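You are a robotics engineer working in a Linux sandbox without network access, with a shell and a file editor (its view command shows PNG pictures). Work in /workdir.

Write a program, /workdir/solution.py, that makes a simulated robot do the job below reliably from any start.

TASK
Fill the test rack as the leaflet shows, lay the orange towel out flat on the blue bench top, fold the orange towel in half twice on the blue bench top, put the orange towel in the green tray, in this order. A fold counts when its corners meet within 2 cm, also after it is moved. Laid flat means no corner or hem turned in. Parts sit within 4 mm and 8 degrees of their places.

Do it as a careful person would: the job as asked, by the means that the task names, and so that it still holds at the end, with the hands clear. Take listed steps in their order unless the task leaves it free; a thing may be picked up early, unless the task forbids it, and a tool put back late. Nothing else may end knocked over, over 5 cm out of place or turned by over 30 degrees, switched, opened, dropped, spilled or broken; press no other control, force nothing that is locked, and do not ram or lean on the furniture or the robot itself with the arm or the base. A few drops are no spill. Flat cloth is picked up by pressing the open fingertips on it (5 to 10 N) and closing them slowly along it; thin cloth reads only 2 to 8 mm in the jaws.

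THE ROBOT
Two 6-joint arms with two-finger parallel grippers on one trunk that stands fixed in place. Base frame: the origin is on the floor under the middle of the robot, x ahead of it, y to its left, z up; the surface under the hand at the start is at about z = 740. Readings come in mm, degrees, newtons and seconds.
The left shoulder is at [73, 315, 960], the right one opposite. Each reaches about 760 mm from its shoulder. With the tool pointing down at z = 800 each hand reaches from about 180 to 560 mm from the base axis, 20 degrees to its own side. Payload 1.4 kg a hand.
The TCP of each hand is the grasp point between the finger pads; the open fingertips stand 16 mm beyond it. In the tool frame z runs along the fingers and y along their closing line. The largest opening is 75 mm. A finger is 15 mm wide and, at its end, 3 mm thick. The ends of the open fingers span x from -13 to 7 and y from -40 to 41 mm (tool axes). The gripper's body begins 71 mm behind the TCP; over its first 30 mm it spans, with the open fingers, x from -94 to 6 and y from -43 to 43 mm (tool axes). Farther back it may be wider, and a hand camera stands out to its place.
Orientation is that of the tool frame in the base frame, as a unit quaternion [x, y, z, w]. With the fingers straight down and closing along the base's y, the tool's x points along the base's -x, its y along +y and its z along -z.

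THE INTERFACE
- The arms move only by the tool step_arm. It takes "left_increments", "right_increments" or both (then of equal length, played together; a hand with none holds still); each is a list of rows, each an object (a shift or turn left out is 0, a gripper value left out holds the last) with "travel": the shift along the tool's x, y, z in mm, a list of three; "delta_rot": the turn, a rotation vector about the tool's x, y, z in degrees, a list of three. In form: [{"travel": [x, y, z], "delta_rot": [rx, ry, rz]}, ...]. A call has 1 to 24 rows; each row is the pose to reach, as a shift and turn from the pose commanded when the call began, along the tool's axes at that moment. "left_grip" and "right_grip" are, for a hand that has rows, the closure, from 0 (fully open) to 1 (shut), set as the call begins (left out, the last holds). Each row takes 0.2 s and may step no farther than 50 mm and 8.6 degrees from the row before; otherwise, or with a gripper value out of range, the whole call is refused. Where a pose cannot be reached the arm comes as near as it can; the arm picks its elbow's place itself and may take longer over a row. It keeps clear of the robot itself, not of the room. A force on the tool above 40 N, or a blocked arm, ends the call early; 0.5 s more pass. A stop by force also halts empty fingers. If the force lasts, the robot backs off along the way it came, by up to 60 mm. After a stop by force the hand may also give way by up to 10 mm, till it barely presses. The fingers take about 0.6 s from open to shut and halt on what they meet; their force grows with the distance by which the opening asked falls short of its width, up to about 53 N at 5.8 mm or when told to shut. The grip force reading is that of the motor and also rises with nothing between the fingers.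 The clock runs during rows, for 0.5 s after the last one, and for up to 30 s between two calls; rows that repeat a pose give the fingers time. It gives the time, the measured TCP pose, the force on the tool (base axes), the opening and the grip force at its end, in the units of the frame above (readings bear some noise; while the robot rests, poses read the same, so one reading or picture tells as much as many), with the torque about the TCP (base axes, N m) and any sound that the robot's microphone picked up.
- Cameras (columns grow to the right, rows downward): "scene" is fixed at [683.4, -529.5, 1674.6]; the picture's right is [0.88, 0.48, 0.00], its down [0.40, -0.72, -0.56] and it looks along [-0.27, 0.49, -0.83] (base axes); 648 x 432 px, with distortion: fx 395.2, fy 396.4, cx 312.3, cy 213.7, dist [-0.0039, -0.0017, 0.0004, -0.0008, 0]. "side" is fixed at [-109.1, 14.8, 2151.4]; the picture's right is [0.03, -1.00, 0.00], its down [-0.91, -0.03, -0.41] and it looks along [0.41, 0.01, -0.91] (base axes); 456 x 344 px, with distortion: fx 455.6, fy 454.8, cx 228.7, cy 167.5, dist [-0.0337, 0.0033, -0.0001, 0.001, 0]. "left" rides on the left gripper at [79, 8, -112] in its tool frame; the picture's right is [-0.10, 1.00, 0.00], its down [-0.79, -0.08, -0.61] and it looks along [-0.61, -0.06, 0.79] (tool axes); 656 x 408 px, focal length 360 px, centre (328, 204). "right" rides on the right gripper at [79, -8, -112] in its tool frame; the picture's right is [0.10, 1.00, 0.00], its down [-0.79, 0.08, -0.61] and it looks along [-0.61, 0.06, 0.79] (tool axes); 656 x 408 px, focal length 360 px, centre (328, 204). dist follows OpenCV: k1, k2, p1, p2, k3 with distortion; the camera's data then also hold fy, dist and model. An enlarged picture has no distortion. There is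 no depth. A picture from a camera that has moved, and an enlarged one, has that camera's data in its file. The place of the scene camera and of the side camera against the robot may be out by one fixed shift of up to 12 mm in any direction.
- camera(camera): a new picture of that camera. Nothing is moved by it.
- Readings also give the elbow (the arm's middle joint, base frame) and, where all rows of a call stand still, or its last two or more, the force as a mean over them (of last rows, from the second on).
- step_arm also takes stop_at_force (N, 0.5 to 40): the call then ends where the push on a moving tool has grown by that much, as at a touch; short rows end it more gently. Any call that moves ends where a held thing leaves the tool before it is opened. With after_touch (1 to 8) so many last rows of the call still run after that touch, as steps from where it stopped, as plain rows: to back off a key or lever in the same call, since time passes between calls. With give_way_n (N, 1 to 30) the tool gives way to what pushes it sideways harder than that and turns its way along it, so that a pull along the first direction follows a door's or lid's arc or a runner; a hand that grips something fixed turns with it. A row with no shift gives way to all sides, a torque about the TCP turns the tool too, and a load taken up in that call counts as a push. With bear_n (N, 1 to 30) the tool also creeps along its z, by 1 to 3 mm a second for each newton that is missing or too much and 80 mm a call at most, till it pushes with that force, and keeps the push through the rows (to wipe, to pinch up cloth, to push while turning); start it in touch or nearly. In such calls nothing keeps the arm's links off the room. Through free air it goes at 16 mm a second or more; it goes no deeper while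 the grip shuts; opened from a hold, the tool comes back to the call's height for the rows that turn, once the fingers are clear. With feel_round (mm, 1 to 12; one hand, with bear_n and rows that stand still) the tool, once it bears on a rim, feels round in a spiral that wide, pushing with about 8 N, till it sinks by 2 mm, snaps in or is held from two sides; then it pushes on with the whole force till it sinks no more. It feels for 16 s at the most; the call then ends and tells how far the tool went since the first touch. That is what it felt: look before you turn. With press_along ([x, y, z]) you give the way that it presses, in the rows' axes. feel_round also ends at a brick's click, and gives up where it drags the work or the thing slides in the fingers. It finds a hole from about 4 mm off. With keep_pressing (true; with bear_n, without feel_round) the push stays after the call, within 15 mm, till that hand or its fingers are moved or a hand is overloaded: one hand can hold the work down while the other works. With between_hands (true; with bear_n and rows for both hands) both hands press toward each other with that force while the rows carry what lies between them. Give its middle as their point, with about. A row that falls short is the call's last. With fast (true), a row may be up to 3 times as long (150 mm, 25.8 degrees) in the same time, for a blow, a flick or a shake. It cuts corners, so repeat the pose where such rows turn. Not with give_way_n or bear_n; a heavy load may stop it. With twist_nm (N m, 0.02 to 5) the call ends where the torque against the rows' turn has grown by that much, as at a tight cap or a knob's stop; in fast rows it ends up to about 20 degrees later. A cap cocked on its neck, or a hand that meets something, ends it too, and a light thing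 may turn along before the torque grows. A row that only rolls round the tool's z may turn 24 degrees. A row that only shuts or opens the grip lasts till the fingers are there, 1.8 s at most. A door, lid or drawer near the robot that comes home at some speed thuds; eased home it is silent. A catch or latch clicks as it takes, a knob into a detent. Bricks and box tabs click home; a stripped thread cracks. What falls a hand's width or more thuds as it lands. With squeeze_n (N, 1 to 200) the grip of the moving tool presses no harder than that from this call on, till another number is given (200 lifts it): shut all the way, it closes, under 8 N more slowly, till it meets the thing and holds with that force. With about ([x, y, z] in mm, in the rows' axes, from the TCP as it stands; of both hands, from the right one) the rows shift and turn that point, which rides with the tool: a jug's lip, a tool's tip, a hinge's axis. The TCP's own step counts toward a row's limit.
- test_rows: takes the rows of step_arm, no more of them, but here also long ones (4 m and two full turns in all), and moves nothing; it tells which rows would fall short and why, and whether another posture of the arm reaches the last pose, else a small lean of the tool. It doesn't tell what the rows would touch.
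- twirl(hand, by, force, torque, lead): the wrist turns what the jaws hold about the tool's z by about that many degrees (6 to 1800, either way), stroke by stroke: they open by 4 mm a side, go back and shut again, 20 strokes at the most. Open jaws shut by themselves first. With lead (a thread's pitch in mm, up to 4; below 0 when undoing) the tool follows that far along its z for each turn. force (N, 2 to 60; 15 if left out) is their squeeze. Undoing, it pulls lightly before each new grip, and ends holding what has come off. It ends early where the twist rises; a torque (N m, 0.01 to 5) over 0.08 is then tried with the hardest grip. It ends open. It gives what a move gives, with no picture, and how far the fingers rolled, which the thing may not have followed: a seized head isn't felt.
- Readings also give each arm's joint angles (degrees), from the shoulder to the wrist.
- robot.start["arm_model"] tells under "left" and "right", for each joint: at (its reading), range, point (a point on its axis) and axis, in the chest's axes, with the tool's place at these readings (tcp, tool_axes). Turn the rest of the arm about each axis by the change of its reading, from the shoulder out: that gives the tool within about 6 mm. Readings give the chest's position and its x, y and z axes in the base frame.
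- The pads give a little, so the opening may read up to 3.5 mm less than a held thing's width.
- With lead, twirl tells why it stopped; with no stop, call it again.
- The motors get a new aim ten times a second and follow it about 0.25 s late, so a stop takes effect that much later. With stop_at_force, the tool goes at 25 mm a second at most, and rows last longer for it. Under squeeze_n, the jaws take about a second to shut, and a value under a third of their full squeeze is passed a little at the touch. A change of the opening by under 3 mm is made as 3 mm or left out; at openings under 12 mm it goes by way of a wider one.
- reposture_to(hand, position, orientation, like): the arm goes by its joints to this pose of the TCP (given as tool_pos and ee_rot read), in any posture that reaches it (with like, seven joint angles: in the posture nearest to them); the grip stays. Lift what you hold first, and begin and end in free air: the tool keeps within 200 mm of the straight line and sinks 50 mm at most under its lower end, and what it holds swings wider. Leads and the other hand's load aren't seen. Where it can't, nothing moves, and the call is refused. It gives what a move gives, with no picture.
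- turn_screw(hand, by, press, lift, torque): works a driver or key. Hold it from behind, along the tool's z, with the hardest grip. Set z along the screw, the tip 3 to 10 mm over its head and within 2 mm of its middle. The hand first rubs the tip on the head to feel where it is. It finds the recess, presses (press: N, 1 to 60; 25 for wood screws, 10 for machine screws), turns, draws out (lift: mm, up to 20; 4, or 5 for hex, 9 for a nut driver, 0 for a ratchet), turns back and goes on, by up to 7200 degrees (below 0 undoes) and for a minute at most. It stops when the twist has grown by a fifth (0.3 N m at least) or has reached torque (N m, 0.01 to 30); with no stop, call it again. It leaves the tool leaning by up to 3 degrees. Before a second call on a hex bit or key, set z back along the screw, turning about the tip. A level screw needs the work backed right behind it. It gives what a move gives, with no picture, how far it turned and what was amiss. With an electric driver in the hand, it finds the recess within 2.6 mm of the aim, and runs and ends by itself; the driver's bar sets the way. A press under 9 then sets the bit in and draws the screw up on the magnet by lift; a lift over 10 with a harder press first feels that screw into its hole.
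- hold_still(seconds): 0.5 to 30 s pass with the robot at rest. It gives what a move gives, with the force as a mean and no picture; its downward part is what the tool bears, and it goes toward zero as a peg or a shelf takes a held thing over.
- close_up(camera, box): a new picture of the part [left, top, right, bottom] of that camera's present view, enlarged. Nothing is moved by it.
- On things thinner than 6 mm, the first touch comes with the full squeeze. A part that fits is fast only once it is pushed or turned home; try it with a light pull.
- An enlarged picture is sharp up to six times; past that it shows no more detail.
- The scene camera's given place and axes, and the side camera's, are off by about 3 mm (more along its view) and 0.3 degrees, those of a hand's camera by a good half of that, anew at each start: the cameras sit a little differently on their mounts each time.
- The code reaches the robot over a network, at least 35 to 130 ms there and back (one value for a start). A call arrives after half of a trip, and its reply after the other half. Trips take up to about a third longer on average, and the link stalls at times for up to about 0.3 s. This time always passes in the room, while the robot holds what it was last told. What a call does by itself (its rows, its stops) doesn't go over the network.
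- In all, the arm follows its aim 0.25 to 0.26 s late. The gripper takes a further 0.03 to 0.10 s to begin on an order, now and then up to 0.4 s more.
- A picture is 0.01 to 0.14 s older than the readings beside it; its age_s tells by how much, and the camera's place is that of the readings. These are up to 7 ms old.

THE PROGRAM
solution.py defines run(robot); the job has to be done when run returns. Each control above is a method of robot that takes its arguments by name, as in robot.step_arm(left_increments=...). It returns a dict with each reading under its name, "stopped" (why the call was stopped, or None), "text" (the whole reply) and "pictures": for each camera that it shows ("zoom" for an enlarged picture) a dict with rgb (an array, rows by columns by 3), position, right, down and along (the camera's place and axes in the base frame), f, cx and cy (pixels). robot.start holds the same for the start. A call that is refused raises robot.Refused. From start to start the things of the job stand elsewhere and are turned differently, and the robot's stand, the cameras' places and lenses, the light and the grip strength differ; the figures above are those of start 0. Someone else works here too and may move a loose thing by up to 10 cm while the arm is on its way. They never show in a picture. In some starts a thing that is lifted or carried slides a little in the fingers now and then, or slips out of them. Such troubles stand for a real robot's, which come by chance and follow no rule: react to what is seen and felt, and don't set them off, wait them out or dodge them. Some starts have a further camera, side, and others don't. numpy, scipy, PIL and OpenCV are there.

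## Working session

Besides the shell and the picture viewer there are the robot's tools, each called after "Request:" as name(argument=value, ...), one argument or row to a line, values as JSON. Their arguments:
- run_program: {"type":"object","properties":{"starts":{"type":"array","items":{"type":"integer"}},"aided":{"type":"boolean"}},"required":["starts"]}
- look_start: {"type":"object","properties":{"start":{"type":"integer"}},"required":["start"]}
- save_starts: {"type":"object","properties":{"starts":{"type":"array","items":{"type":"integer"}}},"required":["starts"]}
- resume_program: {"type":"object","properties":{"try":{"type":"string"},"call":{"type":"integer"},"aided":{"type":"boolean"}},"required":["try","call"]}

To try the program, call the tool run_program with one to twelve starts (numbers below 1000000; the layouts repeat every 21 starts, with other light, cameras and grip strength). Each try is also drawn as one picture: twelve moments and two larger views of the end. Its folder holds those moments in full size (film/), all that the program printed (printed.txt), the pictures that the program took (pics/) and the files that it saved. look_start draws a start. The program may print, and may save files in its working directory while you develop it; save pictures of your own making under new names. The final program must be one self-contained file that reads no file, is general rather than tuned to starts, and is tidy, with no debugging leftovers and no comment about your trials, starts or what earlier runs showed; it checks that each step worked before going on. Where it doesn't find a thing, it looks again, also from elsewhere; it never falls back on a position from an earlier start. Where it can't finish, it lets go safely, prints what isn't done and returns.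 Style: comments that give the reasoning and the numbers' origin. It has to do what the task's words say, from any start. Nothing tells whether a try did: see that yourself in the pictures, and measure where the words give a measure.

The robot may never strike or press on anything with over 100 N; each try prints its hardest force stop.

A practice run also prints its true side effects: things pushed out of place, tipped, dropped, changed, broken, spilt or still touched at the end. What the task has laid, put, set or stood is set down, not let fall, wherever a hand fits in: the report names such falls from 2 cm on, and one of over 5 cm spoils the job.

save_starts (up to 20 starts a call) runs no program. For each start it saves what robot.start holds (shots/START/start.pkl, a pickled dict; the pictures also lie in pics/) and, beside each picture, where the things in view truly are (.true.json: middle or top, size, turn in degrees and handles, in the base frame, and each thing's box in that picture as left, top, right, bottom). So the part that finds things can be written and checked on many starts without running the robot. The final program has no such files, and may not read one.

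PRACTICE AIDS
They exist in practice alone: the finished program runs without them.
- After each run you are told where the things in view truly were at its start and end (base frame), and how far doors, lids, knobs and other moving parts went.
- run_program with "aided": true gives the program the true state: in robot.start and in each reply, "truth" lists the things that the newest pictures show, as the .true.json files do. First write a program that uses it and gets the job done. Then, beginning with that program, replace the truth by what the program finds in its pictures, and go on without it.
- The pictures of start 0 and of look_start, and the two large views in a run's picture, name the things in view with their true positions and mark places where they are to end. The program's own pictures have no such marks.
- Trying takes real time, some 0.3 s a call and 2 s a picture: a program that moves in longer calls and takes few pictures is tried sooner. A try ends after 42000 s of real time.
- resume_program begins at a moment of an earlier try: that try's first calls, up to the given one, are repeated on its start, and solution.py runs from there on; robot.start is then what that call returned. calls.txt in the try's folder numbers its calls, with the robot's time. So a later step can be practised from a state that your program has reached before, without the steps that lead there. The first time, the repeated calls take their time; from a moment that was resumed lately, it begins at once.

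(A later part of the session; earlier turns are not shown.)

```bash
cd /workdir; cat src/50_bench.py; grep -n "def fill_rack" -A45 src/60_rack.py
```

```text
# ---------------------------------------------------------------- the bench

CELL = 5.0
CELLS = grid((100, 1100), (-750, 950), CELL)    # the map covers more than the arms reach
PARKED = {hand: (np.array([230.0, 560 * side, 1000]), tool_axes(55 * side)) for hand, side in SIDE.items()}
RACK_BOX = np.array([[*-RACK_HALF, BENCH_Z - RACK_TOP], [*RACK_HALF, 0]])
RACK_CORNERS = flat(RACK_HALF * [(-1, -1), (-1, 1), (1, 1), (1, -1)], 0)
TRAY_HALF, TRAY_TOP = np.array([100.0, 125.0]), BENCH_Z + 30    # measured in pictures
LEAFLET_HEIGHT, LEAFLET_SLOPE = 275.0, 0.2   # it stands like a tent, its front leaning back


def cell_of(points):
    index = np.rint((np.asarray(points)[..., :2] - CELLS[0, 0]) / CELL).astype(int)
    return tuple(np.moveaxis(np.clip(index, 0, np.array(CELLS.shape[:2]) - 1), -1, 0))


def largest_patch(mask):
    labels, count = ndimage.label(mask)
    return labels == np.bincount(labels.ravel(), minlength=2)[1:].argmax() + 1


def on_map(picture, colour, z=BENCH_Z):
    """The cells at which a picture shows this colour, at the height z."""
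    points = flat(CELLS, z)
    return (sample(picture.colours[colour], picture.project(points)) > 0.5) & picture.sees(points)


@functools.cache
def viewpoints(hand):
    """Poses above the bench from which a hand may look at it."""
    poses = [(at_height(shoulder(hand) + radius * rot_z(swing_angle)[:, 0], z), tool_axes(swing_angle + roll, lean))
             for swing_angle in SIDE[hand] * np.arange(-70, 51, 12) for radius in (230, 300, 370, 440, 510)
             for z in (900, 960, 1020, 1090) for roll in range(-90, 91, 30) for lean in (0, 15, 30, 45)]
    poses = [pose for pose in poses if within_range(joints_for(hand, pose), 6) and joints_for(hand, pose)[1] > -25]
    return np.array([pose[0] for pose in poses]), np.array([pose[1] for pose in poses])


class Bench:
    """What is known of the things on the bench, and moves that keep off them."""

    def __init__(self, rig):
        self.rig = rig
        self.rack = None
        self.items = []         # standing loose
        self.racked = {}        # by their holes, with their poses in the rack's frame
        self.tray = None        # the pose of its middle, half its sides, the thickness of its wall
        # The pose of the middle of the leaflet's front foot, and half its width.
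        # Until the far part of the bench has been seen, all of it counts as taken.
        self.leaflet = (np.array([570, 0, BENCH_Z]), np.eye(3)), 900
        self.blue, self.green, self.towel = np.zeros((3,) + CELLS.shape[:2], bool)

    # -- looking

    @property
    def top(self):
        """The cells of the bench top: the hull of the blue that has been seen."""
        cells = np.argwhere(largest_patch(ndimage.binary_opening(self.blue, iterations=3)))
        top = np.zeros(self.blue.shape, np.uint8)
        return cv2.fillConvexPoly(top, cv2.convexHull(np.int32(cells[:, ::-1])), 1) > 0

    def note_furniture(self, picture):
        """Add a picture to the maps of the bench, the tray and the towel."""
        self.blue |= on_map(picture, "bench")
        self.green |= on_map(picture, "green", BENCH_Z + 3) & on_map(picture, "green", TRAY_TOP - 3)
        self.towel = (self.towel | on_map(picture, "orange")) & ~on_map(picture, "bench")
        if self.green.sum() * CELL ** 2 > 10000:
            cells = CELLS[largest_patch(self.green)]
            self.tray = (flat(cells.min(0) + cells.max(0), 2 * BENCH_Z) / 2, np.eye(3)), np.ptp(cells, axis=0) / 2 + CELL, np.inf

    def tray_distance(self, points):
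        pose, half, wall = self.tray
        beside = abs(placed(inverse(pose), points)[..., :2]) - half
        beside = np.maximum(norm(np.maximum(beside, 0)), -beside.max(-1) - wall)
        return np.hypot(beside, np.maximum(points[..., 2] - TRAY_TOP, 0))

    def place_leaflet(self):
        """The leaflet stands on the largest part of the top that no picture shows bare."""
        covered = self.top & ~ndimage.binary_opening(self.blue) & ~ndimage.binary_dilation(self.towel | self.green)
        covered = largest_patch(ndimage.binary_opening(covered & (CELLS[..., 0] > 450), iterations=5))
        if covered.any():
            front = CELLS[covered.argmax(0), range(covered.shape[1])][covered.any(0)]
            axes = rot_z(-np.degrees(np.arctan(np.median(np.divide(*(front[10:] - front[:-10]).T)))))
            local = flat(CELLS[covered]) @ axes
            foot = local[local[:, 0] < local[:, 0].min() + 100]
            low, high = foot.min(0) - CELL, foot.max(0) + CELL
            self.leaflet = (axes @ [low[0], (low[1] + high[1]) / 2, BENCH_Z], axes), (high[1] - low[1]) / 2 + 10

    def leaflet_distance(self, points):
        local = placed(inverse(self.leaflet[0]), points)
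        local[..., 0] -= LEAFLET_SLOPE * np.maximum(local[..., 2], 0)
        return box_distance(local, np.array([[0, -self.leaflet[1], -99], [999, self.leaflet[1], LEAFLET_HEIGHT]]))

    def note_items(self, picture):
        """Bring the list of loose items up to date; returns those in this picture."""
        near = (norm(flat(CELLS) - picture.pose[0]) < 2.0 * (picture.pose[0][2] - BENCH_Z)) & picture.sees(flat(CELLS, 775))
        near &= ndimage.binary_dilation(self.top, iterations=2)
        if not near.any():
            return []
        found = find_items(picture, grid(*zip(CELLS[near].min(0), CELLS[near].max(0) + CELL), 2.5))
        found = [item for item in found if near[cell_of(item.place)]
                 and box_distance(placed(inverse(self.rack), item.place), RACK_BOX) > 5]

        def stale(old):
            axis = old.place + np.outer([0.5, 0.9], old.kind.height * UP)
            gone = (sample(picture.colours["bench"], picture.project([axis])) > 0.5) & picture.sees(axis[None])
            return gone.all() or any(norm(new.place - old.place) < 18 or old.kind is new.kind is not VIAL
                                     for new in found)

        self.items = [old for old in self.items if not stale(old)] + found
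        return found

    def views(self, hand, points, farthest, flattest):
        """For each of the hand's viewpoints, which of the points it shows from
        no farther than `farthest` and no flatter than the angle `flattest`."""
        arm, (places, axes) = self.rig.arms[hand], viewpoints(hand)
        rays = points - (places + axes @ arm.true_mount[0])[:, None]
        pixels = arm.view.project(rays @ (axes @ arm.true_mount[1]), (np.zeros(3), np.eye(3)))
        return (arm.view.shows(pixels, 15) & (sample(arm.view.hidden, pixels) == 0) & (norm(rays) < farthest)
                & (-unit(rays)[..., 2] > np.sin(np.radians(flattest))))

    def go_to_view(self, hand, scores):
        """Go to the best of the hand's viewpoints that is clear; returns its number."""
        places, axes = viewpoints(hand)
        for best in np.argsort(-scores)[:min(400, (scores > 0).sum())]:
            pose = places[best], axes[best]
            if self.rig.arms[hand].reaches(pose, 2) and self.room(hand, pose) > 35:
                self.travel(hand, pose, MAX_OPENING)
                return best
        return None

    def scan(self, hand, points, farthest, flattest, count):
        """Pictures from up to `count` viewpoints that between them show the points."""
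        seen, wanted = self.views(hand, points, farthest, flattest), np.ones(len(points))
        for _ in range(count):
            distance = norm(viewpoints(hand)[0] - self.rig.arms[hand].goal[0])
            best = self.go_to_view(hand, seen @ wanted - 1.5 - distance / 100)
            if best is None:
                return
            yield self.rig.look(hand)
            wanted[seen[best]] *= 0.15      # a thing at the picture's border may have been missed

    def survey(self, hand, done):
        """Look over the part of the bench within the hand's reach, view by
        view, until done() or all has been seen."""
        within = (norm(CELLS - shoulder(hand)[:2]) < 640) & (CELLS[..., 1] * SIDE[hand] > -60)
        points = flat(CELLS[::6, ::6][(self.top & within)[::6, ::6]], BENCH_Z + 30)
        for picture in self.scan(hand, points, 560, 42, 8):
            note("survey")  # DEV
            self.note_furniture(picture)
            self.note_items(picture)
            if done():
                return

    def find(self, kind):
        """The items of a kind, nearest the rack first; they are searched for if none is known."""
        def known():
            return [item for item in self.items if item.kind is kind]

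        for hand in ("left", "right", "left"):
            if not known():
                self.park(OTHER[hand])
                self.survey(hand, known)
        if not known():
            raise Trouble(f"no {kind.name} is to be seen")
        return sorted(known(), key=lambda item: norm(item.place - self.rack[0]))

    def without_items(self, picture, rack, margin):
        """A hand's picture with the racked items and the one in that hand marked as hiding the view."""
        view, arm = picture.copy(), self.rig.arms[picture.camera]
        frames = [(rack, item) for item in self.racked.values()]
        for frame, item in frames + ([] if arm.held is None else [(arm.pose, arm.held)]):
            for part in item.kind.parts:
                view.hide(placed(compose(frame, item.pose), part), margin)
        return view

    def see_rack(self, picture, rack=None):
        """The rack's pose as a hand's picture shows it, or None if it is not
        about where it is expected."""
        view = self.without_items(picture, rack or self.rack, 0.5)
        rack, good = fit_rack(view, rack or self.rack, (6, 3, 1.2), (6, 6, 2, 0.4, 0.4, 1))
        seen = view.sees(placed(rack, [RACK_POINTS])).sum()
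        say("  rack", good.sum(), seen, rack[0] - self.rack[0])  # DEV
        return rack if good.sum() > max(25, 0.45 * seen) else None

    def shows_home(self, picture, rack, hole):
        """Whether the picture shows the top of a racked item where it belongs,
        by its outline and its colour; over an empty hole each is half right at most."""
        kind, pose = self.racked[hole].kind, compose(rack, self.racked[hole].pose)
        pose, quality = fit_item(picture, kind.top, pose, [1.5, 1.5, 0.5, 0, 0, 0], (3, 2, 1))
        colour, (marks, _) = next(iter(kind.marks.items()))
        marks = placed((pose[0], rot_z(heading(picture.pose[0] - pose[0]))), [m for m in marks if m[2] > 30])
        marked = sample(picture.colours[colour], picture.project([marks])).mean()
        say("racked", kind.name, round(quality, 2), round(marked, 2))  # DEV
        return quality + 0.5 * marked > 0.88

    def review_rack(self):
        """Look at the rack from above, since it may have been moved, and strike
        off the items that two pictures do not show home in it."""
        self.park("left")
        around = placed(self.rack, np.concatenate([RACK_CORNERS * size for size in ([1, 1, 1], [3.5, 1, 1], [1, 2.1, 1])]))
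        shown = self.views("right", around, 600, 45).sum(1).astype(float)
        doubted, looks = list(self.racked), 0
        for _ in range(5):
            best = self.go_to_view("right", shown)
            if best is None:
                break
            shown[norm(viewpoints("right")[0] - viewpoints("right")[0][best]) < 80] = 0
            picture = self.rig.look("right")
            note("review")  # DEV
            guess = self.rack
            for reach, turn_reach, step in ((130, 40, 4), (15, 6, 2)):
                _, guess = match_rack(picture, *(guess[0][:2, None] + [-reach, reach]),
                                      heading(guess[1][:, 0]) + np.linspace(-turn_reach, turn_reach, 11), step)
            rack = self.see_rack(picture, guess)
            if rack is not None:
                self.rack = flat(rack[0], RACK_TOP), rot_z(heading(rack[1][:, 0]))
                self.note_furniture(picture)
                self.note_items(picture)
                doubted, looks = [hole for hole in doubted if not self.shows_home(picture, rack, hole)], looks + 1
                if not doubted or looks == 2:
                    self.racked = {hole: item for hole, item in self.racked.items() if hole not in doubted}
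                    return
        raise Trouble("the rack is not to be seen")

    # -- moving

    def distance(self, points, skip=None):
        """How near the points come to the things on the bench."""
        near = [self.leaflet_distance(points)]
        if self.tray is not None:
            near.append(self.tray_distance(points))
        if self.rack is not None:
            in_rack = placed(inverse(self.rack), points)
            near += [box_distance(in_rack, RACK_BOX) + 15] + [item.distance(in_rack) for item in self.racked.values()]
        near += [item.distance(points) for item in self.items
                 if item is not skip and norm(item.place[:2] - points[0, :2]) < 250]
        return np.min(near)

    def room(self, hand, pose, opening=MAX_OPENING, skip=None):
        """The hand's distance from all that it must not touch.  The robot
        keeps it off its own body by the readings, so these count too."""
        points = hand_points(opening)
        as_read = placed(forward(hand, self.rig.arms[hand].reading_for(pose)), points)
        points = placed(pose, points)
        return min(self.distance(points, skip), points[:, 2].min() - BENCH_Z + 10,
                   body_distance(hand, np.concatenate([points, as_read])).min() - 8,
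                   arms_apart({hand: pose, OTHER[hand]: self.rig.arms[OTHER[hand]].goal}) - 10)

    def travel(self, hand, goal, opening=None):
        """Go up, across and down to the goal, as low as keeps the hand and its
        item well clear of things; what slips out then has not far to fall."""
        arm = self.rig.arms[hand]
        start, width = arm.goal, round(max(arm.width, opening or 0))
        heap = BENCH_Z + 80 * ndimage.binary_dilation(self.towel & self.top, iterations=3) if self.blue.any() else None

        load = [] if arm.held is None else [placed(arm.held.pose, arm.held.kind.parts[0])]

        def room(pose):
            points = placed(pose, np.concatenate(load + [hand_points(width)]))
            above = np.inf if heap is None else (points[:, 2] - heap[cell_of(points)]).min() + 8
            return min(self.room(hand, pose, width), self.distance(points), above)

        best = -np.inf, None
        for floor in np.arange(min(start[0][2], goal[0][2]), 1031, 15):
            ends = [(at_height(point, max(point[2], floor)), axes) for point, axes in (start, goal)]
            across = [ends[0]] + swing(hand, *ends)
            dense = [blend(a, b, part) for a, b in zip(across, across[1:]) for part in (0.33, 0.67, 1)]
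            least = min(map(room, dense)) if all(arm.reaches(pose, -4) for pose in across) else -1
            if least > best[0] + 1:
                best = least, across
            if least > 20:
                break
        path = [start]
        for pose in best[1] + [goal]:
            if norm(pose[0] - path[-1][0]) + norm(turn_of(pose[1] @ path[-1][1].T)) > 0.01:
                path += line(path[-1], pose, 48)
        grip = {} if opening is None else {f"{hand}_grip": 1 - opening / MAX_OPENING}
        self.rig.play({hand: eased(path)[1:] if len(path) > 1 else path}, not arm.astray, **grip)
        if arm.astray:
            self.rig.jump(hand, goal)

    def park(self, hand):
        if norm(self.rig.arms[hand].goal[0] - PARKED[hand][0]) > 40:
            self.travel(hand, PARKED[hand])

    # -- getting ready

    def find_rack(self):
        """Look for the rack with the fixed cameras, then with the hands."""
        def pictures():
            yield from map(self.rig.look, self.rig.fixed)
            for hand in ("right", "left"):
                self.park(OTHER[hand])
                points = grid((200, 560), (-20, 520), 30).reshape(-1, 2) * [1, SIDE[hand]]
                yield from self.scan(hand, flat(points, RACK_TOP), 600, 35, 6)

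        for picture in pictures():
            _, rack = match_rack(picture, (180, 700), (-650, 650), range(0, 360, 12), 5)
            closer = self.rig.look(picture.camera, placed(rack, RACK_CORNERS * 2))
            for turned in (0, 180):     # from afar its two ends look much alike
                guess = rack[0], rot_z(turned) @ rack[1]
                score, guess = match_rack(closer, *(rack[0][:2, None] + [-30, 30]),
                                          heading(guess[1][:, 0]) + np.arange(-9, 10, 3), 2.5)
                if score > 0.6:
                    return guess
        raise Trouble("the rack is nowhere to be seen")

    def get_ready(self):
        """Find the rack, calibrate on it and map the bench."""
        rig = self.rig
        for hand in SIDE:
            rig.jump(hand, PARKED[hand])
        self.rack = self.find_rack()
        sightings, fingertips, pictures = [], [], []

        def keep(picture):
            pictures.append(picture)
            if picture.camera in SIDE:
                tips = find_fingertips(picture, picture.project(FINGERTIPS, rig.arms[picture.camera].mount))
                fingertips.extend([] if tips is None else [(picture, tips)])

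        def sight(camera):
            whole = rig.look(camera)
            keep(whole)
            small = whole.pixel_size(self.rack[0]) > 1.2
            sighting = sight_rack(rig.look(camera, placed(self.rack, RACK_CORNERS * [3, 1.8, 0])) if small else whole,
                                  self.rack)
            note("rack", ok=sighting is not None)  # DEV
            if sighting is not None:
                sightings.append(sighting)
                self.rack = calibrate(rig, self.rack, sightings, fingertips)
            return sighting is not None

        for hand in SIDE:
            keep(Picture(hand, rig.robot.start["pictures"][hand]))
        for camera in rig.fixed:
            sight(camera)
        for hand in ("right", "left"):
            self.park(OTHER[hand])
            shown = self.views(hand, placed(self.rack, RACK_CORNERS * 1.1), 680, 27).all(1)
            postures = np.array([joints_for(hand, pose) for pose in zip(*viewpoints(hand))])
            # Postures far apart tell the joints' offsets from each other.
            novelty, count = 1000 - norm(viewpoints(hand)[0] - self.rack[0]), 0
            for _ in range(8):
                best = self.go_to_view(hand, shown * novelty)
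                count += best is not None and sight(hand)
                if best is None or count == 4:
                    break
                novelty = np.minimum(novelty, norm((postures - postures[best]) * [1, 1, 1, 1, 1, 0.6]))
            if count < 2:
                raise Trouble(f"the {hand} hand's camera does not make out the rack")
            if not any(picture.camera == hand for picture, _ in fingertips):
                # They stand out against the bare bench beside the rack.
                self.travel(hand, (flat(self.rack[0] + [0, 160, 0], BENCH_Z + 150), tool_axes(-30 * SIDE[hand])))
                keep(rig.look(hand))
                self.rack = calibrate(rig, self.rack, sightings, fingertips)
        for picture in pictures[len(SIDE):] + pictures[:len(SIDE)]:
            self.note_furniture(rig.place_picture(picture))


258:def fill_rack(bench):
259-    bench.survey("left", lambda: len(bench.items) >= len(STEPS))
260-    bench.place_leaflet()
261-    say("items", [(i.kind.name, i.place[:2].round().tolist()) for i in bench.items], "leaflet", bench.leaflet[0][0], round(heading(bench.leaflet[0][1][:, 0])), bench.leaflet[1], "tray", bench.tray[0][0])  # DEV
262-    troubled = False
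263-    for _ in range(len(STEPS) + 10):
264-        try:
265-            if troubled:
266-                free_hands(bench)
267-                bench.review_rack()
268-            undone, troubled = [(kind, hole) for kind, hole in STEPS if hole not in bench.racked], False
269-            if undone:
270-                rack_item(bench, *undone[0])
271-            else:
272-                bench.review_rack()
273-                if len(bench.racked) == len(STEPS):
274-                    return
275-        except Trouble as trouble:
276-            print(f"Trying again: {trouble}.")
277-            say("TROUBLE", trouble)  # DEV
278-            troubled = True
279-    raise Trouble("missing in the rack: " + ", ".join(kind.name for kind, hole in STEPS if hole not in bench.racked))
```

Request:
run_program(
  starts=[138,139,140,141,142,143,144,145,146,147,148,149],
  aided=true,
)

```text
start 138: the program ran to its end; ended at 817 s after 416 calls; force stops 1, the hardest at 40 N; side effects: kit acidity on the floor; kit vial on the floor; kit ammonia on the floor; kit vial on the floor; kit nitrite on the floor; kit vial on the floor; picture: runs/041_start138/film.png
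truly, at the start (base frame, mm): acidity test bottle middle [566.0, 479.0, 776.0], turned 95.0 degrees; sample vial middle [382.0, 255.0, 770.0], turned 153.0 degrees; ammonia test bottle middle [399.0, 174.0, 776.0], turned 38.0 degrees; sample vial middle [401.0, 448.0, 770.0], turned -33.0 degrees; nitrite test bottle middle [462.0, 390.0, 776.0], turned 133.0 degrees; sample vial middle [422.0, 112.0, 770.0], turned 82.0 degrees; sample cup middle [368.0, 332.0, 765.0], turned 14.0 degrees; orange towel middle [604.0, 329.0, 763.0], its own corners [[602.0, 363.0, 743.0], [685.0, 265.0, 743.0], [619.0, 227.0, 776.0], [503.0, 399.0, 743.0]], 27% lying open; blue bench top top [665.0, 40.0, 740.0], turned -90.0 degrees; green tray top [580.0, -300.0, 744.0], turned -90.0 degrees; test rack middle [395.0, -280.0, 754.0], turned -90.0 degrees
truly, at the end (base frame, mm): sample vial middle [247.0, 598.0, 30.0], turned -110.0 degrees; nitrite test bottle middle [259.0, 676.0, 13.0], turned 169.0 degrees; orange towel middle [387.0, 35.0, 752.0], its own corners [[461.0, 115.0, 746.0], [416.0, -74.0, 743.0], [329.0, -125.0, 743.0], [328.0, 258.0, 753.0]], 38% lying open; blue bench top top [665.0, 40.0, 740.0], turned -90.0 degrees; green tray top [579.0, -300.0, 744.0], turned -90.0 degrees; test rack middle [395.0, -280.0, 754.0], turned -90.0 degrees
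Trying again: a move ended early: stopped in row 2 (right hand): the force on the tool passed its limit at 40 N (the readings are from after the stop); the commanded pose is now the measured one.
Trying again: the towel lay beyond the left hand's reach.
Trying again: the right hand has caught more than a corner.
Trying again: the towel does not come to lie flat.

start 139: the program ran to its end; ended at 817 s after 401 calls; force stops 0; side effects: kit vial on the floor; kit vial on the floor; picture: runs/041_start139/film.png
truly, at the start (base frame, mm): acidity test bottle middle [400.0, 319.0, 776.0], turned -92.0 degrees; sample vial middle [218.0, 647.0, 770.0], turned 97.0 degrees; ammonia test bottle middle [263.0, 638.0, 776.0], turned 92.0 degrees; sample vial middle [317.0, 596.0, 770.0], turned 66.0 degrees; nitrite test bottle middle [266.0, 244.0, 776.0], turned 164.0 degrees; sample vial middle [194.0, 238.0, 770.0], turned 86.0 degrees; sample cup middle [279.0, 416.0, 765.0], turned -15.0 degrees; orange towel middle [446.0, 458.0, 762.0], its own corners [[443.0, 495.0, 743.0], [523.0, 397.0, 744.0], [455.0, 357.0, 777.0], [343.0, 534.0, 743.0]], 27% lying open; blue bench top top [515.0, 190.0, 740.0], turned -90.0 degrees; green tray top [430.0, -150.0, 744.0], turned -90.0 degrees; test rack middle [245.0, -130.0, 754.0], turned -90.0 degrees; towel tray middle [430.0, -150.0, 755.0], turned -90.0 degrees
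truly, at the end (base frame, mm): acidity test bottle middle [284.0, 549.0, 753.0], turned -102.0 degrees; sample vial middle [-234.0, 756.0, 10.0], turned 145.0 degrees; ammonia test bottle middle [172.0, 706.0, 753.0], turned 173.0 degrees; sample vial middle [-83.0, 971.0, 10.0], turned -156.0 degrees; nitrite test bottle middle [206.0, 813.0, 753.0], turned 144.0 degrees; sample vial middle [194.0, 238.0, 770.0], turned 86.0 degrees; sample cup middle [247.0, 510.0, 765.0], turned -13.0 degrees; orange towel middle [506.0, 255.0, 754.0], its own corners [[483.0, 53.0, 760.0], [492.0, 432.0, 780.0], [496.0, 458.0, 781.0], [495.0, 85.0, 759.0]], 33% lying open; blue bench top top [515.0, 190.0, 740.0], turned -90.0 degrees; green tray top [430.0, -150.0, 744.0], turned -90.0 degrees; test strip pack middle [230.0, -845.0, 756.0], turned -89.0 degrees; barley pellet pack middle [315.0, -845.0, 759.0], turned -89.0 degrees; liner patch pack middle [400.0, -845.0, 753.0], turned -91.0 degrees
Trying again: the left hand does not catch both layers.
Trying again: putting the towel in the tray has not worked.
Trying again: no corner of the towel lay free.
Trying again: the hem that lies open ends at neither hand.
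Trying again: the towel does not come to lie flat.

start 140: the program ran to its end; ended at 871 s after 419 calls; force stops 0; side effects: kit acidity on the floor; kit ammonia on the floor; kit vial on the floor; kit nitrite on the floor; kit vial on the floor; kit cup on the floor; picture: runs/041_start140/film.png
truly, at the start (base frame, mm): acidity test bottle middle [353.0, 457.0, 776.0], turned 111.0 degrees; sample vial middle [449.0, 606.0, 770.0], turned -144.0 degrees; ammonia test bottle middle [464.0, 220.0, 776.0], turned 105.0 degrees; sample vial middle [423.0, 321.0, 770.0], turned 82.0 degrees; nitrite test bottle middle [329.0, 141.0, 776.0], turned -63.0 degrees; sample vial middle [387.0, 553.0, 770.0], turned -111.0 degrees; sample cup middle [334.0, 255.0, 765.0], turned 17.0 degrees; orange towel middle [586.0, 375.0, 762.0], its own corners [[586.0, 407.0, 743.0], [651.0, 301.0, 744.0], [578.0, 271.0, 775.0], [493.0, 462.0, 743.0]], 27% lying open; blue bench top top [615.0, 90.0, 740.0], turned -90.0 degrees; green tray top [530.0, -250.0, 744.0], turned -90.0 degrees; test rack middle [345.0, -230.0, 754.0], turned -90.0 degrees; towel tray middle [530.0, -250.0, 755.0], turned -90.0 degrees
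truly, at the end (base frame, mm): acidity test bottle middle [-9.0, 365.0, 13.0], turned -129.0 degrees; sample vial middle [449.0, 606.0, 770.0], turned -144.0 degrees; sample vial middle [184.0, 630.0, 10.0], turned -17.0 degrees; orange towel middle [528.0, -252.0, 756.0], its own corners [[481.0, -164.0, 747.0], [453.0, -165.0, 760.0], [455.0, -150.0, 751.0], [472.0, -155.0, 749.0]], 29% lying open; blue bench top top [615.0, 90.0, 740.0], turned -90.0 degrees; green tray top [530.0, -250.0, 744.0], turned -90.0 degrees; test rack middle [345.0, -230.0, 754.0], turned -90.0 degrees
Trying again: the hem that lies open ends at neither hand.

start 141: the program ran to its end; ended at 901 s after 437 calls; force stops 1, the hardest at 40 N; side effects: kit acidity on the floor; kit vial on the floor; kit vial on the floor; kit nitrite on the floor; picture: runs/041_start141/film.png
truly, at the start (base frame, mm): acidity test bottle middle [340.0, 272.0, 776.0], turned 50.0 degrees; sample vial middle [314.0, 338.0, 770.0], turned -66.0 degrees; ammonia test bottle middle [279.0, 594.0, 776.0], turned 131.0 degrees; sample vial middle [269.0, 452.0, 770.0], turned -9.0 degrees; nitrite test bottle middle [334.0, 125.0, 776.0], turned -17.0 degrees; sample vial middle [285.0, 493.0, 770.0], turned 62.0 degrees; sample cup middle [333.0, 210.0, 765.0], turned -168.0 degrees; orange towel middle [501.0, 398.0, 760.0], its own corners [[521.0, 438.0, 743.0], [544.0, 318.0, 744.0], [457.0, 282.0, 743.0], [441.0, 516.0, 743.0]], 30% lying open; blue bench top top [565.0, 40.0, 740.0], turned -90.0 degrees; green tray top [480.0, -300.0, 744.0], turned -90.0 degrees; test rack middle [295.0, -280.0, 754.0], turned -90.0 degrees; towel tray middle [480.0, -300.0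, 755.0], turned -90.0 degrees
truly, at the end (base frame, mm): acidity test bottle middle [235.0, 230.0, 13.0], turned -167.0 degrees; ammonia test bottle middle [279.0, 594.0, 776.0], turned 131.0 degrees; nitrite test bottle middle [166.0, 658.0, 13.0], turned 177.0 degrees; sample vial middle [285.0, 493.0, 770.0], turned 63.0 degrees; sample cup middle [241.0, 264.0, 765.0], turned -164.0 degrees; orange towel middle [354.0, 281.0, 765.0], its own corners [[309.0, 249.0, 745.0], [315.0, 201.0, 743.0], [319.0, 207.0, 750.0], [310.0, 278.0, 744.0]], 20% lying open; blue bench top top [565.0, 40.0, 740.0], turned -90.0 degrees; green tray top [480.0, -300.0, 744.0], turned -90.0 degrees; test rack middle [295.0, -280.0, 754.0], turned -90.0 degrees; towel tray middle [480.0, -300.0, 755.0], turned -90.0 degrees
Trying again: the hem that lies open ends at neither hand.
Trying again: the towel lay beyond the left hand's reach.
Trying again: no corner of the towel lay free.
Trying again: the towel does not come to lie flat.

start 142: the program ran to its end; ended at 918 s after 445 calls; force stops 1, the hardest at 42 N; side effects: kit acidity on the floor; kit vial on the floor; kit ammonia on the floor; kit vial on the floor; kit cup on the floor; picture: runs/041_start142/film.png
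truly, at the start (base frame, mm): acidity test bottle middle [298.0, 208.0, 776.0], turned -50.0 degrees; sample vial middle [296.0, 142.0, 770.0], turned 97.0 degrees; ammonia test bottle middle [365.0, 426.0, 776.0], turned -80.0 degrees; sample vial middle [258.0, 400.0, 770.0], turned 90.0 degrees; nitrite test bottle middle [294.0, 582.0, 776.0], turned -147.0 degrees; sample vial middle [311.0, 481.0, 770.0], turned -57.0 degrees; sample cup middle [262.0, 305.0, 765.0], turned -43.0 degrees; orange towel middle [517.0, 315.0, 761.0], its own corners [[515.0, 346.0, 742.0], [581.0, 241.0, 744.0], [508.0, 212.0, 772.0], [423.0, 398.0, 743.0]], 28% lying open; blue bench top top [565.0, 40.0, 740.0], turned -90.0 degrees; green tray top [480.0, -300.0, 744.0], turned -90.0 degrees; test rack middle [295.0, -280.0, 754.0], turned -90.0 degrees; towel tray middle [480.0, -300.0, 755.0], turned -90.0 degrees
truly, at the end (base frame, mm): sample vial middle [257.0, 400.0, 770.0], turned 90.0 degrees; nitrite test bottle middle [294.0, 582.0, 776.0], turned -147.0 degrees; orange towel middle [334.0, 211.0, 754.0], its own corners [[426.0, 335.0, 753.0], [335.0, 8.0, 753.0], [340.0, 40.0, 750.0], [416.0, 349.0, 744.0]], 36% lying open; blue bench top top [565.0, 40.0, 740.0], turned -90.0 degrees; green tray top [480.0, -300.0, 744.0], turned -90.0 degrees; test rack middle [295.0, -280.0, 754.0], turned -90.0 degrees; towel tray middle [480.0, -300.0, 755.0], turned -90.0 degrees
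Trying again: the towel lay beyond the left hand's reach.
Trying again: no corner of the towel lay free.
Trying again: the towel does not come to lie flat.

start 143: the program ran to its end; ended at 891 s after 448 calls; force stops 0; side effects: kit acidity on the floor; kit vial on the floor; kit ammonia on the floor; kit vial on the floor; kit nitrite on the floor; kit vial on the floor; picture: runs/041_start143/film.png
truly, at the start (base frame, mm): acidity test bottle middle [520.0, 427.0, 776.0], turned -41.0 degrees; sample vial middle [289.0, 486.0, 770.0], turned 70.0 degrees; ammonia test bottle middle [396.0, 317.0, 776.0], turned -81.0 degrees; sample vial middle [363.0, 187.0, 770.0], turned 166.0 degrees; nitrite test bottle middle [435.0, 438.0, 776.0], turned -155.0 degrees; sample vial middle [306.0, 429.0, 770.0], turned 145.0 degrees; sample cup middle [378.0, 125.0, 765.0], turned 15.0 degrees; orange towel middle [568.0, 288.0, 762.0], its own corners [[568.0, 323.0, 743.0], [645.0, 220.0, 743.0], [572.0, 188.0, 771.0], [470.0, 364.0, 743.0]], 28% lying open; blue bench top top [615.0, -10.0, 740.0], turned -90.0 degrees; green tray top [530.0, -350.0, 744.0], turned -90.0 degrees; test rack middle [345.0, -330.0, 754.0], turned -90.0 degrees
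truly, at the end (base frame, mm): orange towel middle [396.0, 203.0, 762.0], its own corners [[364.0, 91.0, 743.0], [352.0, 224.0, 742.0], [429.0, 123.0, 743.0], [378.0, 109.0, 743.0]], 27% lying open; blue bench top top [615.0, -10.0, 740.0], turned -90.0 degrees; green tray top [530.0, -350.0, 744.0], turned -90.0 degrees; test rack middle [345.0, -330.0, 754.0], turned -90.0 degrees; towel tray middle [530.0, -350.0, 755.0], turned -90.0 degrees
Trying again: the right hand has caught both flaps.
Trying again: putting the towel in the tray has not worked.
Trying again: the towel lay beyond the left hand's reach.
Trying again: no corner of the towel lay free.
Trying again: the towel does not come to lie flat.

start 144: the program ran to its end; ended at 861 s after 433 calls; force stops 0; side effects: kit acidity on the floor; kit vial on the floor; kit ammonia on the floor; kit vial on the floor; kit vial on the floor; kit cup on the floor; picture: runs/041_start144/film.png
truly, at the start (base frame, mm): acidity test bottle middle [408.0, 515.0, 776.0], turned 158.0 degrees; sample vial middle [406.0, 271.0, 770.0], turned 151.0 degrees; ammonia test bottle middle [314.0, 493.0, 776.0], turned 141.0 degrees; sample vial middle [326.0, 124.0, 770.0], turned -47.0 degrees; nitrite test bottle middle [450.0, 612.0, 776.0], turned -42.0 degrees; sample vial middle [379.0, 457.0, 770.0], turned -139.0 degrees; sample cup middle [303.0, 329.0, 765.0], turned -88.0 degrees; orange towel middle [567.0, 361.0, 760.0], its own corners [[576.0, 396.0, 743.0], [616.0, 278.0, 743.0], [535.0, 243.0, 747.0], [502.0, 466.0, 743.0]], 31% lying open; blue bench top top [615.0, 90.0, 740.0], turned -90.0 degrees; green tray top [530.0, -250.0, 744.0], turned -90.0 degrees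; test rack middle [345.0, -230.0, 754.0], turned -90.0 degrees
truly, at the end (base frame, mm): sample vial middle [234.0, 550.0, 10.0], turned -176.0 degrees; nitrite test bottle middle [450.0, 612.0, 776.0], turned -42.0 degrees; sample cup middle [228.0, 627.0, 17.0], turned -48.0 degrees; orange towel middle [415.0, 126.0, 744.0], its own corners [[270.0, 313.0, 746.0], [275.0, -69.0, 743.0], [510.0, -64.0, 743.0], [542.0, 326.0, 743.0]], 96% lying open; blue bench top top [615.0, 90.0, 740.0], turned -90.0 degrees; green tray top [530.0, -250.0, 744.0], turned -90.0 degrees; test rack middle [345.0, -230.0, 754.0], turned -90.0 degrees
Trying again: the hem that lies open ends at neither hand.
Trying again: the towel's corner is not where it was.
Trying again: the towel has not unfolded as it hung.
Trying again: the hem that lies open ends at neither hand.
Trying again: the first fold has not worked.
Trying again: the towel does not come to lie flat.

start 145: the program ran to its end; ended at 841 s after 416 calls; force stops 0; side effects: kit acidity on the floor; kit vial on the floor; kit ammonia on the floor; kit vial on the floor; kit nitrite on the floor; kit vial on the floor; picture: runs/041_start145/film.png
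truly, at the start (base frame, mm): acidity test bottle middle [490.0, 496.0, 776.0], turned -177.0 degrees; sample vial middle [392.0, 472.0, 770.0], turned -17.0 degrees; ammonia test bottle middle [471.0, 264.0, 776.0], turned 117.0 degrees; sample vial middle [351.0, 121.0, 770.0], turned 71.0 degrees; nitrite test bottle middle [371.0, 365.0, 776.0], turned 150.0 degrees; sample vial middle [424.0, 349.0, 770.0], turned -2.0 degrees; sample cup middle [328.0, 184.0, 765.0], turned -134.0 degrees; orange towel middle [639.0, 321.0, 760.0], its own corners [[654.0, 358.0, 743.0], [688.0, 242.0, 744.0], [605.0, 206.0, 745.0], [582.0, 435.0, 743.0]], 30% lying open; blue bench top top [665.0, 40.0, 740.0], turned -90.0 degrees; green tray top [580.0, -300.0, 744.0], turned -90.0 degrees; test rack middle [395.0, -280.0, 754.0], turned -90.0 degrees
truly, at the end (base frame, mm): orange towel middle [477.0, 328.0, 761.0], its own corners [[518.0, 216.0, 743.0], [407.0, 279.0, 743.0], [457.0, 456.0, 743.0], [504.0, 401.0, 742.0]], 26% lying open; blue bench top top [665.0, 40.0, 740.0], turned -90.0 degrees; green tray top [580.0, -300.0, 744.0], turned -90.0 degrees; test rack middle [395.0, -280.0, 754.0], turned -90.0 degrees
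Trying again: the hem that lies open ends at neither hand.
Trying again: the towel lay beyond the left hand's reach.
Trying again: the towel has not unfolded as it hung.
Trying again: the towel does not come to lie flat.

start 146: the program ran to its end; ended at 839 s after 411 calls; force stops 0; side effects: kit acidity on the floor; kit vial on the floor; kit ammonia on the floor; kit vial on the floor; kit nitrite on the floor; kit vial on the floor; picture: runs/041_start146/film.png
truly, at the start (base frame, mm): acidity test bottle middle [363.0, 465.0, 776.0], turned -35.0 degrees; sample vial middle [244.0, 227.0, 770.0], turned -47.0 degrees; ammonia test bottle middle [278.0, 282.0, 776.0], turned -157.0 degrees; sample vial middle [458.0, 202.0, 770.0], turned 73.0 degrees; nitrite test bottle middle [321.0, 383.0, 776.0], turned 82.0 degrees; sample vial middle [354.0, 161.0, 770.0], turned -18.0 degrees; sample cup middle [277.0, 129.0, 765.0], turned -179.0 degrees; orange towel middle [489.0, 398.0, 762.0], its own corners [[485.0, 433.0, 743.0], [576.0, 349.0, 744.0], [510.0, 301.0, 769.0], [385.0, 462.0, 743.0]], 27% lying open; blue bench top top [565.0, 40.0, 740.0], turned -90.0 degrees; green tray top [480.0, -300.0, 744.0], turned -90.0 degrees; test rack middle [295.0, -280.0, 754.0], turned -90.0 degrees; towel tray middle [480.0, -300.0, 755.0], turned -90.0 degrees
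truly, at the end (base frame, mm): sample cup middle [246.0, 72.0, 765.0], turned 180.0 degrees; orange towel middle [484.0, 102.0, 749.0], its own corners [[327.0, 190.0, 743.0], [475.0, -78.0, 743.0], [392.0, -8.0, 766.0], [534.0, 335.0, 768.0]], 54% lying open; blue bench top top [565.0, 40.0, 740.0], turned -90.0 degrees; green tray top [480.0, -300.0, 744.0], turned -90.0 degrees; test rack middle [295.0, -280.0, 754.0], turned -90.0 degrees; towel tray middle [480.0, -300.0, 755.0], turned -90.0 degrees
Trying again: the right hand has caught both flaps.
Trying again: the right hand has caught both flaps.
Trying again: the towel has not unfolded as it hung.
Trying again: the hem that lies open ends at neither hand.
Trying again: the right hand has caught both flaps.
Trying again: the towel does not come to lie flat.

start 147: the program ran to its end; ended at 751 s after 384 calls; force stops 0; side effects: kit acidity on the floor; kit ammonia on the floor; kit vial on the floor; kit nitrite on the floor; kit cup on the floor; picture: runs/041_start147/film.png
truly, at the start (base frame, mm): acidity test bottle middle [392.0, 314.0, 776.0], turned -128.0 degrees; sample vial middle [426.0, 520.0, 770.0], turned -171.0 degrees; ammonia test bottle middle [397.0, 372.0, 776.0], turned 100.0 degrees; sample vial middle [285.0, 208.0, 770.0], turned -103.0 degrees; nitrite test bottle middle [321.0, 422.0, 776.0], turned -164.0 degrees; sample vial middle [501.0, 118.0, 770.0], turned 124.0 degrees; sample cup middle [360.0, 111.0, 765.0], turned 174.0 degrees; orange towel middle [586.0, 337.0, 762.0], its own corners [[588.0, 374.0, 743.0], [655.0, 268.0, 744.0], [582.0, 230.0, 769.0], [496.0, 429.0, 743.0]], 29% lying open; blue bench top top [615.0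, -10.0, 740.0], turned -90.0 degrees; green tray top [530.0, -350.0, 744.0], turned -90.0 degrees; test rack middle [345.0, -330.0, 754.0], turned -90.0 degrees
truly, at the end (base frame, mm): sample vial middle [426.0, 520.0, 770.0], turned -171.0 degrees; ammonia test bottle middle [-368.0, 218.0, 13.0], turned -66.0 degrees; sample vial middle [559.0, 132.0, 750.0], turned 111.0 degrees; orange towel middle [407.0, 40.0, 745.0], its own corners [[291.0, 188.0, 743.0], [268.0, -148.0, 743.0], [499.0, -160.0, 743.0], [493.0, 220.0, 743.0]], 85% lying open; blue bench top top [615.0, -10.0, 740.0], turned -90.0 degrees; green tray top [530.0, -350.0, 744.0], turned -90.0 degrees; test rack middle [345.0, -330.0, 754.0], turned -90.0 degrees; towel tray middle [530.0, -350.0, 755.0], turned -90.0 degrees
Trying again: the towel lay beyond the left hand's reach.
Trying again: the towel does not come to lie flat.

start 148: the program ran to its end; ended at 819 s after 394 calls; force stops 0; side effects: kit acidity on the floor; kit vial on the floor; kit vial on the floor; kit nitrite on the floor; kit vial on the floor; kit cup on the floor; picture: runs/041_start148/film.png
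truly, at the start (base frame, mm): acidity test bottle middle [476.0, 260.0, 776.0], turned 53.0 degrees; sample vial middle [406.0, 388.0, 770.0], turned -119.0 degrees; ammonia test bottle middle [444.0, 504.0, 776.0], turned -142.0 degrees; sample vial middle [396.0, 260.0, 770.0], turned -59.0 degrees; nitrite test bottle middle [482.0, 328.0, 776.0], turned -44.0 degrees; sample vial middle [426.0, 136.0, 770.0], turned 92.0 degrees; sample cup middle [548.0, 113.0, 765.0], turned -94.0 degrees; orange towel middle [693.0, 331.0, 762.0], its own corners [[704.0, 366.0, 743.0], [755.0, 250.0, 744.0], [684.0, 229.0, 778.0], [619.0, 435.0, 744.0]], 28% lying open; blue bench top top [715.0, -10.0, 740.0], turned -90.0 degrees; green tray top [630.0, -350.0, 744.0], turned -90.0 degrees; test rack middle [445.0, -330.0, 754.0], turned -90.0 degrees
truly, at the end (base frame, mm): ammonia test bottle middle [444.0, 504.0, 776.0], turned -142.0 degrees; orange towel middle [491.0, 186.0, 752.0], its own corners [[420.0, 270.0, 743.0], [467.0, 291.0, 762.0], [462.0, 303.0, 743.0], [405.0, 273.0, 752.0]], 30% lying open; blue bench top top [715.0, -10.0, 740.0], turned -90.0 degrees; green tray top [630.0, -350.0, 744.0], turned -90.0 degrees; test rack middle [445.0, -330.0, 754.0], turned -90.0 degrees
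Trying again: no corner of the towel lay free.
Trying again: the towel has not unfolded as it hung.
Trying again: the hem that lies open ends at neither hand.
Trying again: the second fold has not worked.
Trying again: the towel does not come to lie flat.

start 149: the program ran to its end; ended at 905 s after 441 calls; force stops 0; side effects: kit acidity on the floor; kit vial on the floor; kit ammonia on the floor; kit nitrite on the floor; kit vial on the floor; kit cup on the floor; picture: runs/041_start149/film.png
truly, at the start (base frame, mm): acidity test bottle middle [346.0, 180.0, 776.0], turned 147.0 degrees; sample vial middle [256.0, 543.0, 770.0], turned -137.0 degrees; ammonia test bottle middle [334.0, 466.0, 776.0], turned -174.0 degrees; sample vial middle [322.0, 677.0, 770.0], turned 18.0 degrees; nitrite test bottle middle [279.0, 426.0, 776.0], turned 30.0 degrees; sample vial middle [295.0, 317.0, 770.0], turned 164.0 degrees; sample cup middle [356.0, 570.0, 765.0], turned 17.0 degrees; orange towel middle [499.0, 417.0, 762.0], its own corners [[495.0, 453.0, 743.0], [576.0, 357.0, 743.0], [509.0, 313.0, 776.0], [395.0, 492.0, 743.0]], 28% lying open; blue bench top top [565.0, 140.0, 740.0], turned -90.0 degrees; green tray top [480.0, -200.0, 744.0], turned -90.0 degrees; test rack middle [295.0, -180.0, 754.0], turned -90.0 degrees; towel tray middle [480.0, -200.0, 755.0], turned -90.0 degrees
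truly, at the end (base frame, mm): acidity test bottle middle [114.0, 639.0, 13.0], turned -98.0 degrees; ammonia test bottle middle [276.0, 703.0, 13.0], turned -86.0 degrees; sample vial middle [322.0, 677.0, 770.0], turned 18.0 degrees; nitrite test bottle middle [12.0, 557.0, 13.0], turned 72.0 degrees; sample vial middle [408.0, -43.0, 10.0], turned 77.0 degrees; sample cup middle [94.0, 790.0, 25.0], turned 45.0 degrees; orange towel middle [350.0, 315.0, 760.0], its own corners [[289.0, 331.0, 743.0], [261.0, 306.0, 743.0], [255.0, 279.0, 743.0], [298.0, 343.0, 743.0]], 23% lying open; blue bench top top [565.0, 140.0, 740.0], turned -90.0 degrees; green tray top [480.0, -200.0, 744.0], turned -90.0 degrees; test strip pack middle [280.0, -895.0, 756.0], turned -89.0 degrees; barley pellet pack middle [365.0, -895.0, 759.0], turned -89.0 degrees
Trying again: the towel's corner is not where it was.
Trying again: the towel is not where it was seen.
Trying again: the towel is not where it was seen.
Trying again: the towel is not where it was seen.
Trying again: the towel is not where it was seen.
Trying again: no corner of the towel lay free.
Trying again: the towel does not come to lie flat.
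```

```bash
cd /workdir; for d in runs/041_start*; do echo "== $(basename $d) L$(( ${d##*start} % 21 ))"; grep -E "RECT (fold|tray)|TROUBLE|STEP (the|put)|snap shut" $d/say.txt | sed 's/np.float64//g' | grep -v "STEP" | awk '/RECT tray/{print; exit} {print}' | cut -c1-215; done
```

```text
== 041_start138 L12
[198 402s] RECT fold1 [425.8  98.5] -1 [152.2 407.8] area 0.531 open 0.53 top-bottom [[-10, 5, 6], [-16, 8, 8]]
[226 453s] RECT fold2 [431.9 181.6] -1 [151.1 217.1] area 0.281 open 0.27 stack [[0, -7, 3], [0, 10, 9], [-9, -2, 9], [8, 0, 23]] cyc [10 14 15 11] max 18
[240 482s] TROUBLE a move ended early: stopped in row 2 (right hand): the force on the tool passed its limit at 40 N (the readings are from after the stop); the commanded pose is now the measured one
[268 533s] snap shut [[371, 275, 743], [375, 275, 764], [371, 292, 750], [362, 280, 749]] 0.26 w [74.9, 10.9] wall 2466
[283 558s] RECT tray [ 579.2 -298.8] -1 [158.2 225.4] area 0.297 open 0.26 stack [[-5, -8, 7], [-2, 3, 12], [1, 9, 16], [5, -4, 27]] cyc [11 13  7 11] max 18
== 041_start139 L13
[207 453s] RECT fold1 [365.5 227.3] 0 [152.1 403. ] area 0.513 open 0.51 top-bottom [[-7, 3, 6], [-10, 3, 8]]
[213 468s] TROUBLE the left hand does not catch both layers
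[255 542s] RECT fold2 [371.  289.2] 9 [164.9 217.2] area 0.285 open 0.29 stack [[14, 0, 3], [8, 2, 8], [-15, 7, 9], [-8, -9, 23]] cyc [25 18 24  6] max 31
[270 573s] snap shut [[305, 377, 743], [282, 367, 763], [276, 385, 750], [299, 380, 748]] 0.27 w [74.6, 9.0] wall 2550
[285 598s] RECT tray [ 419.  -153.3] -6 [164. 238.] area 0.292 open 0.28 stack [[8, 0, 7], [9, 5, 12], [-5, 9, 17], [-11, -13, 29]] cyc [23 23 15  6] max 28
== 041_start140 L14
[204 432s] TROUBLE the hem that lies open ends at neither hand
[359 760s] RECT fold1 [380.6 125. ] 1 [156.  408.4] area 0.545 open 0.51 top-bottom [[-17, 5, 4], [-6, 2, 5]]
[389 814s] RECT fold2 [376.3 209.2] 1 [150.6 214.5] area 0.277 open 0.28 stack [[7, 18, 3], [-9, 24, 7], [-13, 39, 9], [15, -82, 26]] cyc [101 125  15  17] max 125
[404 845s] snap shut [[325, 303, 743], [334, 191, 766], [305, 323, 750], [309, 309, 747]] 0.25 w [75.0, 10.9] wall 4525
[419 871s] RECT tray [ 534. -251.] 0 [165. 227.] area 0.303 open 0.29 stack [[15, -5, 7], [6, 3, 9], [-10, 8, 11], [-12, -6, 20]] cyc [28 15 17 12] max 30
== 041_start141 L15
[133 284s] TROUBLE the hem that lies open ends at neither hand
[257 546s] RECT fold1 [356.9  97.1] -2 [154.  407.9] area 0.534 open 0.51 top-bottom [[-12, 5, 7], [-11, 2, 8]]
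[285 600s] RECT fold2 [356.9 189. ] -1 [149.5 220.7] area 0.286 open 0.29 stack [[11, -7, 3], [-6, 13, 6], [-1, -6, 8], [-4, 0, 19]] cyc [20 12 16 14] max 27
[303 636s] snap shut [[295, 299, 746], [299, 279, 748], [311, 278, 743], [295, 281, 759]] 0.26 w [74.9, 10.9] wall 2992
[320 667s] RECT tray [ 491. -290.] 0 [163. 217.] area 0.292 open 0.28 stack [[-4, 0, 7], [24, 1, 7], [-9, 9, 11], [-9, -10, 18]] cyc [10 29 35 19] max 36
== 041_start142 L16
[258 543s] RECT fold1 [363.5  95. ] -1 [154.9 408.7] area 0.541 open 0.52 top-bottom [[-14, 5, 5], [-9, 7, 3]]
[286 596s] RECT fold2 [366. 188.] 0 [153. 221.] area 0.287 open 0.28 stack [[12, -9, 3], [-2, -4, 6], [-8, 10, 13], [-2, 4, 21]] cyc [19  8 16 14] max 28
[304 632s] snap shut [[314, 282, 743], [297, 290, 762], [296, 304, 754], [301, 289, 746]] 0.26 w [74.9, 11.0] wall 3126
[325 667s] RECT tray [ 484.8 -300.8] -1 [160.9 228.4] area 0.304 open 0.27 stack [[19, -2, 7], [0, 2, 9], [-9, 6, 18], [-8, -5, 22]] cyc [28 12  9 20] max 30
== 041_start143 L17
[135 274s] TROUBLE the right hand has caught both flaps
[268 552s] RECT fold1 [393.3 100.4] -2 [145. 405.] area 0.486 open 0.51 top-bottom [[-14, 6, 7], [-7, 6, 5]]
[295 597s] RECT fold2 [397.1 192.7] 1 [146.8 218.2] area 0.268 open 0.28 stack [[-2, 13, 3], [-3, 48, 3], [-15, 18, 10], [20, -81, 25]] cyc [ 97 132  32  13] max 132
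[310 626s] snap shut [[336, 281, 743], [355, 182, 765], [336, 317, 743], [323, 288, 750]] 0.26 w [74.8, 6.2] wall 3063
[329 657s] RECT tray [ 528.9 -334.9] -9 [163.1 237.1] area 0.3 open 0.29 stack [[1, -13, 7], [-2, -6, 14], [-5, -1, 34], [6, 21, 42]] cyc [13 25 29  8] max 35
== 041_start144 L18
[120 238s] TROUBLE the hem that lies open ends at neither hand
[152 306s] TROUBLE the towel's corner is not where it was
[183 369s] TROUBLE the towel has not unfolded as it hung
[238 482s] TROUBLE the hem that lies open ends at neither hand
[338 690s] RECT fold1 [387.4 129.2] 0 [152.5 423.2] area 0.53 open 0.52 top-bottom [[7, 28, 1], [-23, 26, 1]]
[338 690s] TROUBLE the first fold has not worked
[414 835s] TROUBLE the towel does not come to lie flat
[427 854s] TROUBLE the time is up
== 041_start145 L19
[151 315s] TROUBLE the hem that lies open ends at neither hand
[281 591s] RECT fold1 [430.  96.] 0 [157. 409.] area 0.543 open 0.51 top-bottom [[-14, 6, 3], [15, -5, 0]]
[309 643s] RECT fold2 [431.4 176.8] -1 [154.3 223.7] area 0.288 open 0.27 stack [[-9, -3, 3], [5, -7, 3], [-3, 10, 14], [6, 1, 20]] cyc [15 15  9 13] max 20
[325 673s] snap shut [[368, 295, 754], [362, 281, 743], [377, 276, 743], [374, 280, 762]] 0.25 w [74.9, 9.0] wall 3456
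[340 699s] RECT tray [ 574.2 -304.4] 1 [155.8 223.8] area 0.296 open 0.27 stack [[0, -5, 7], [-4, 5, 11], [0, 7, 19], [6, -8, 26]] cyc [ 4 11  7 17] max 18
== 041_start146 L20
[137 280s] TROUBLE the right hand has caught both flaps
[199 409s] TROUBLE the right hand has caught both flaps
[242 500s] TROUBLE the towel has not unfolded as it hung
[310 644s] TROUBLE the hem that lies open ends at neither hand
[381 790s] TROUBLE the right hand has caught both flaps
[394 816s] TROUBLE the towel does not come to lie flat
[405 831s] TROUBLE the time is up
== 041_start147 L0
[216 428s] RECT fold1 [377.3  94.6] -1 [156.7 407.8] area 0.536 open 0.52 top-bottom [[-15, 5, 1], [-17, 7, 4]]
[244 475s] RECT fold2 [383. 180.] 0 [155. 217.] area 0.288 open 0.28 stack [[6, -8, 3], [-8, -5, 5], [-6, 12, 8], [9, 0, 19]] cyc [ 9 20 18 15] max 25
[259 504s] snap shut [[329, 271, 743], [327, 274, 760], [317, 292, 748], [314, 275, 745]] 0.26 w [75.0, 9.0] wall 2478
[274 530s] RECT tray [ 530.8 -361.5] -1 [160.3 224.5] area 0.294 open 0.25 stack [[0, -1, 7], [-1, 2, 12], [-4, 9, 17], [4, -9, 25]] cyc [ 8 21  7  4] max 21
== 041_start148 L1
[107 223s] TROUBLE no corner of the towel lay free
[137 289s] TROUBLE the towel has not unfolded as it hung
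[220 463s] TROUBLE the hem that lies open ends at neither hand
[336 720s] RECT fold1 [473.4  97.5] -1 [155.2 404.7] area 0.534 open 0.51 top-bottom [[-15, 3, 9], [-11, 6, 9]]
[363 770s] RECT fold2 [480.6 186.9] -12 [183.6 222.3] area 0.307 open 0.3 stack [[-18, -14, 3], [23, 18, 3], [-33, -11, 12], [28, 6, 22]] cyc [51 13 64 15] max 65
[366 780s] TROUBLE the second fold has not worked
[377 796s] TROUBLE the towel does not come to lie flat
[388 812s] TROUBLE the time is up
== 041_start149 L2
[184 388s] TROUBLE the towel's corner is not where it was
[257 544s] RECT fold1 [363.  176.1] -1 [155.6 407.7] area 0.538 open 0.52 top-bottom [[-15, 5, 5], [-9, 5, 7]]
[286 595s] RECT fold2 [363.1 254.1] 2 [152.1 222.9] area 0.288 open 0.27 stack [[8, -5, 3], [0, -1, 8], [-7, 9, 11], [0, -3, 21]] cyc [13  9  8 15] max 22
[293 613s] TROUBLE the towel is not where it was seen
[311 649s] TROUBLE the towel is not where it was seen
[329 686s] TROUBLE the towel is not where it was seen
[347 723s] TROUBLE the towel is not where it was seen
[412 862s] TROUBLE no corner of the towel lay free
[424 881s] TROUBLE the towel does not come to lie flat
[435 896s] TROUBLE the time is up
```

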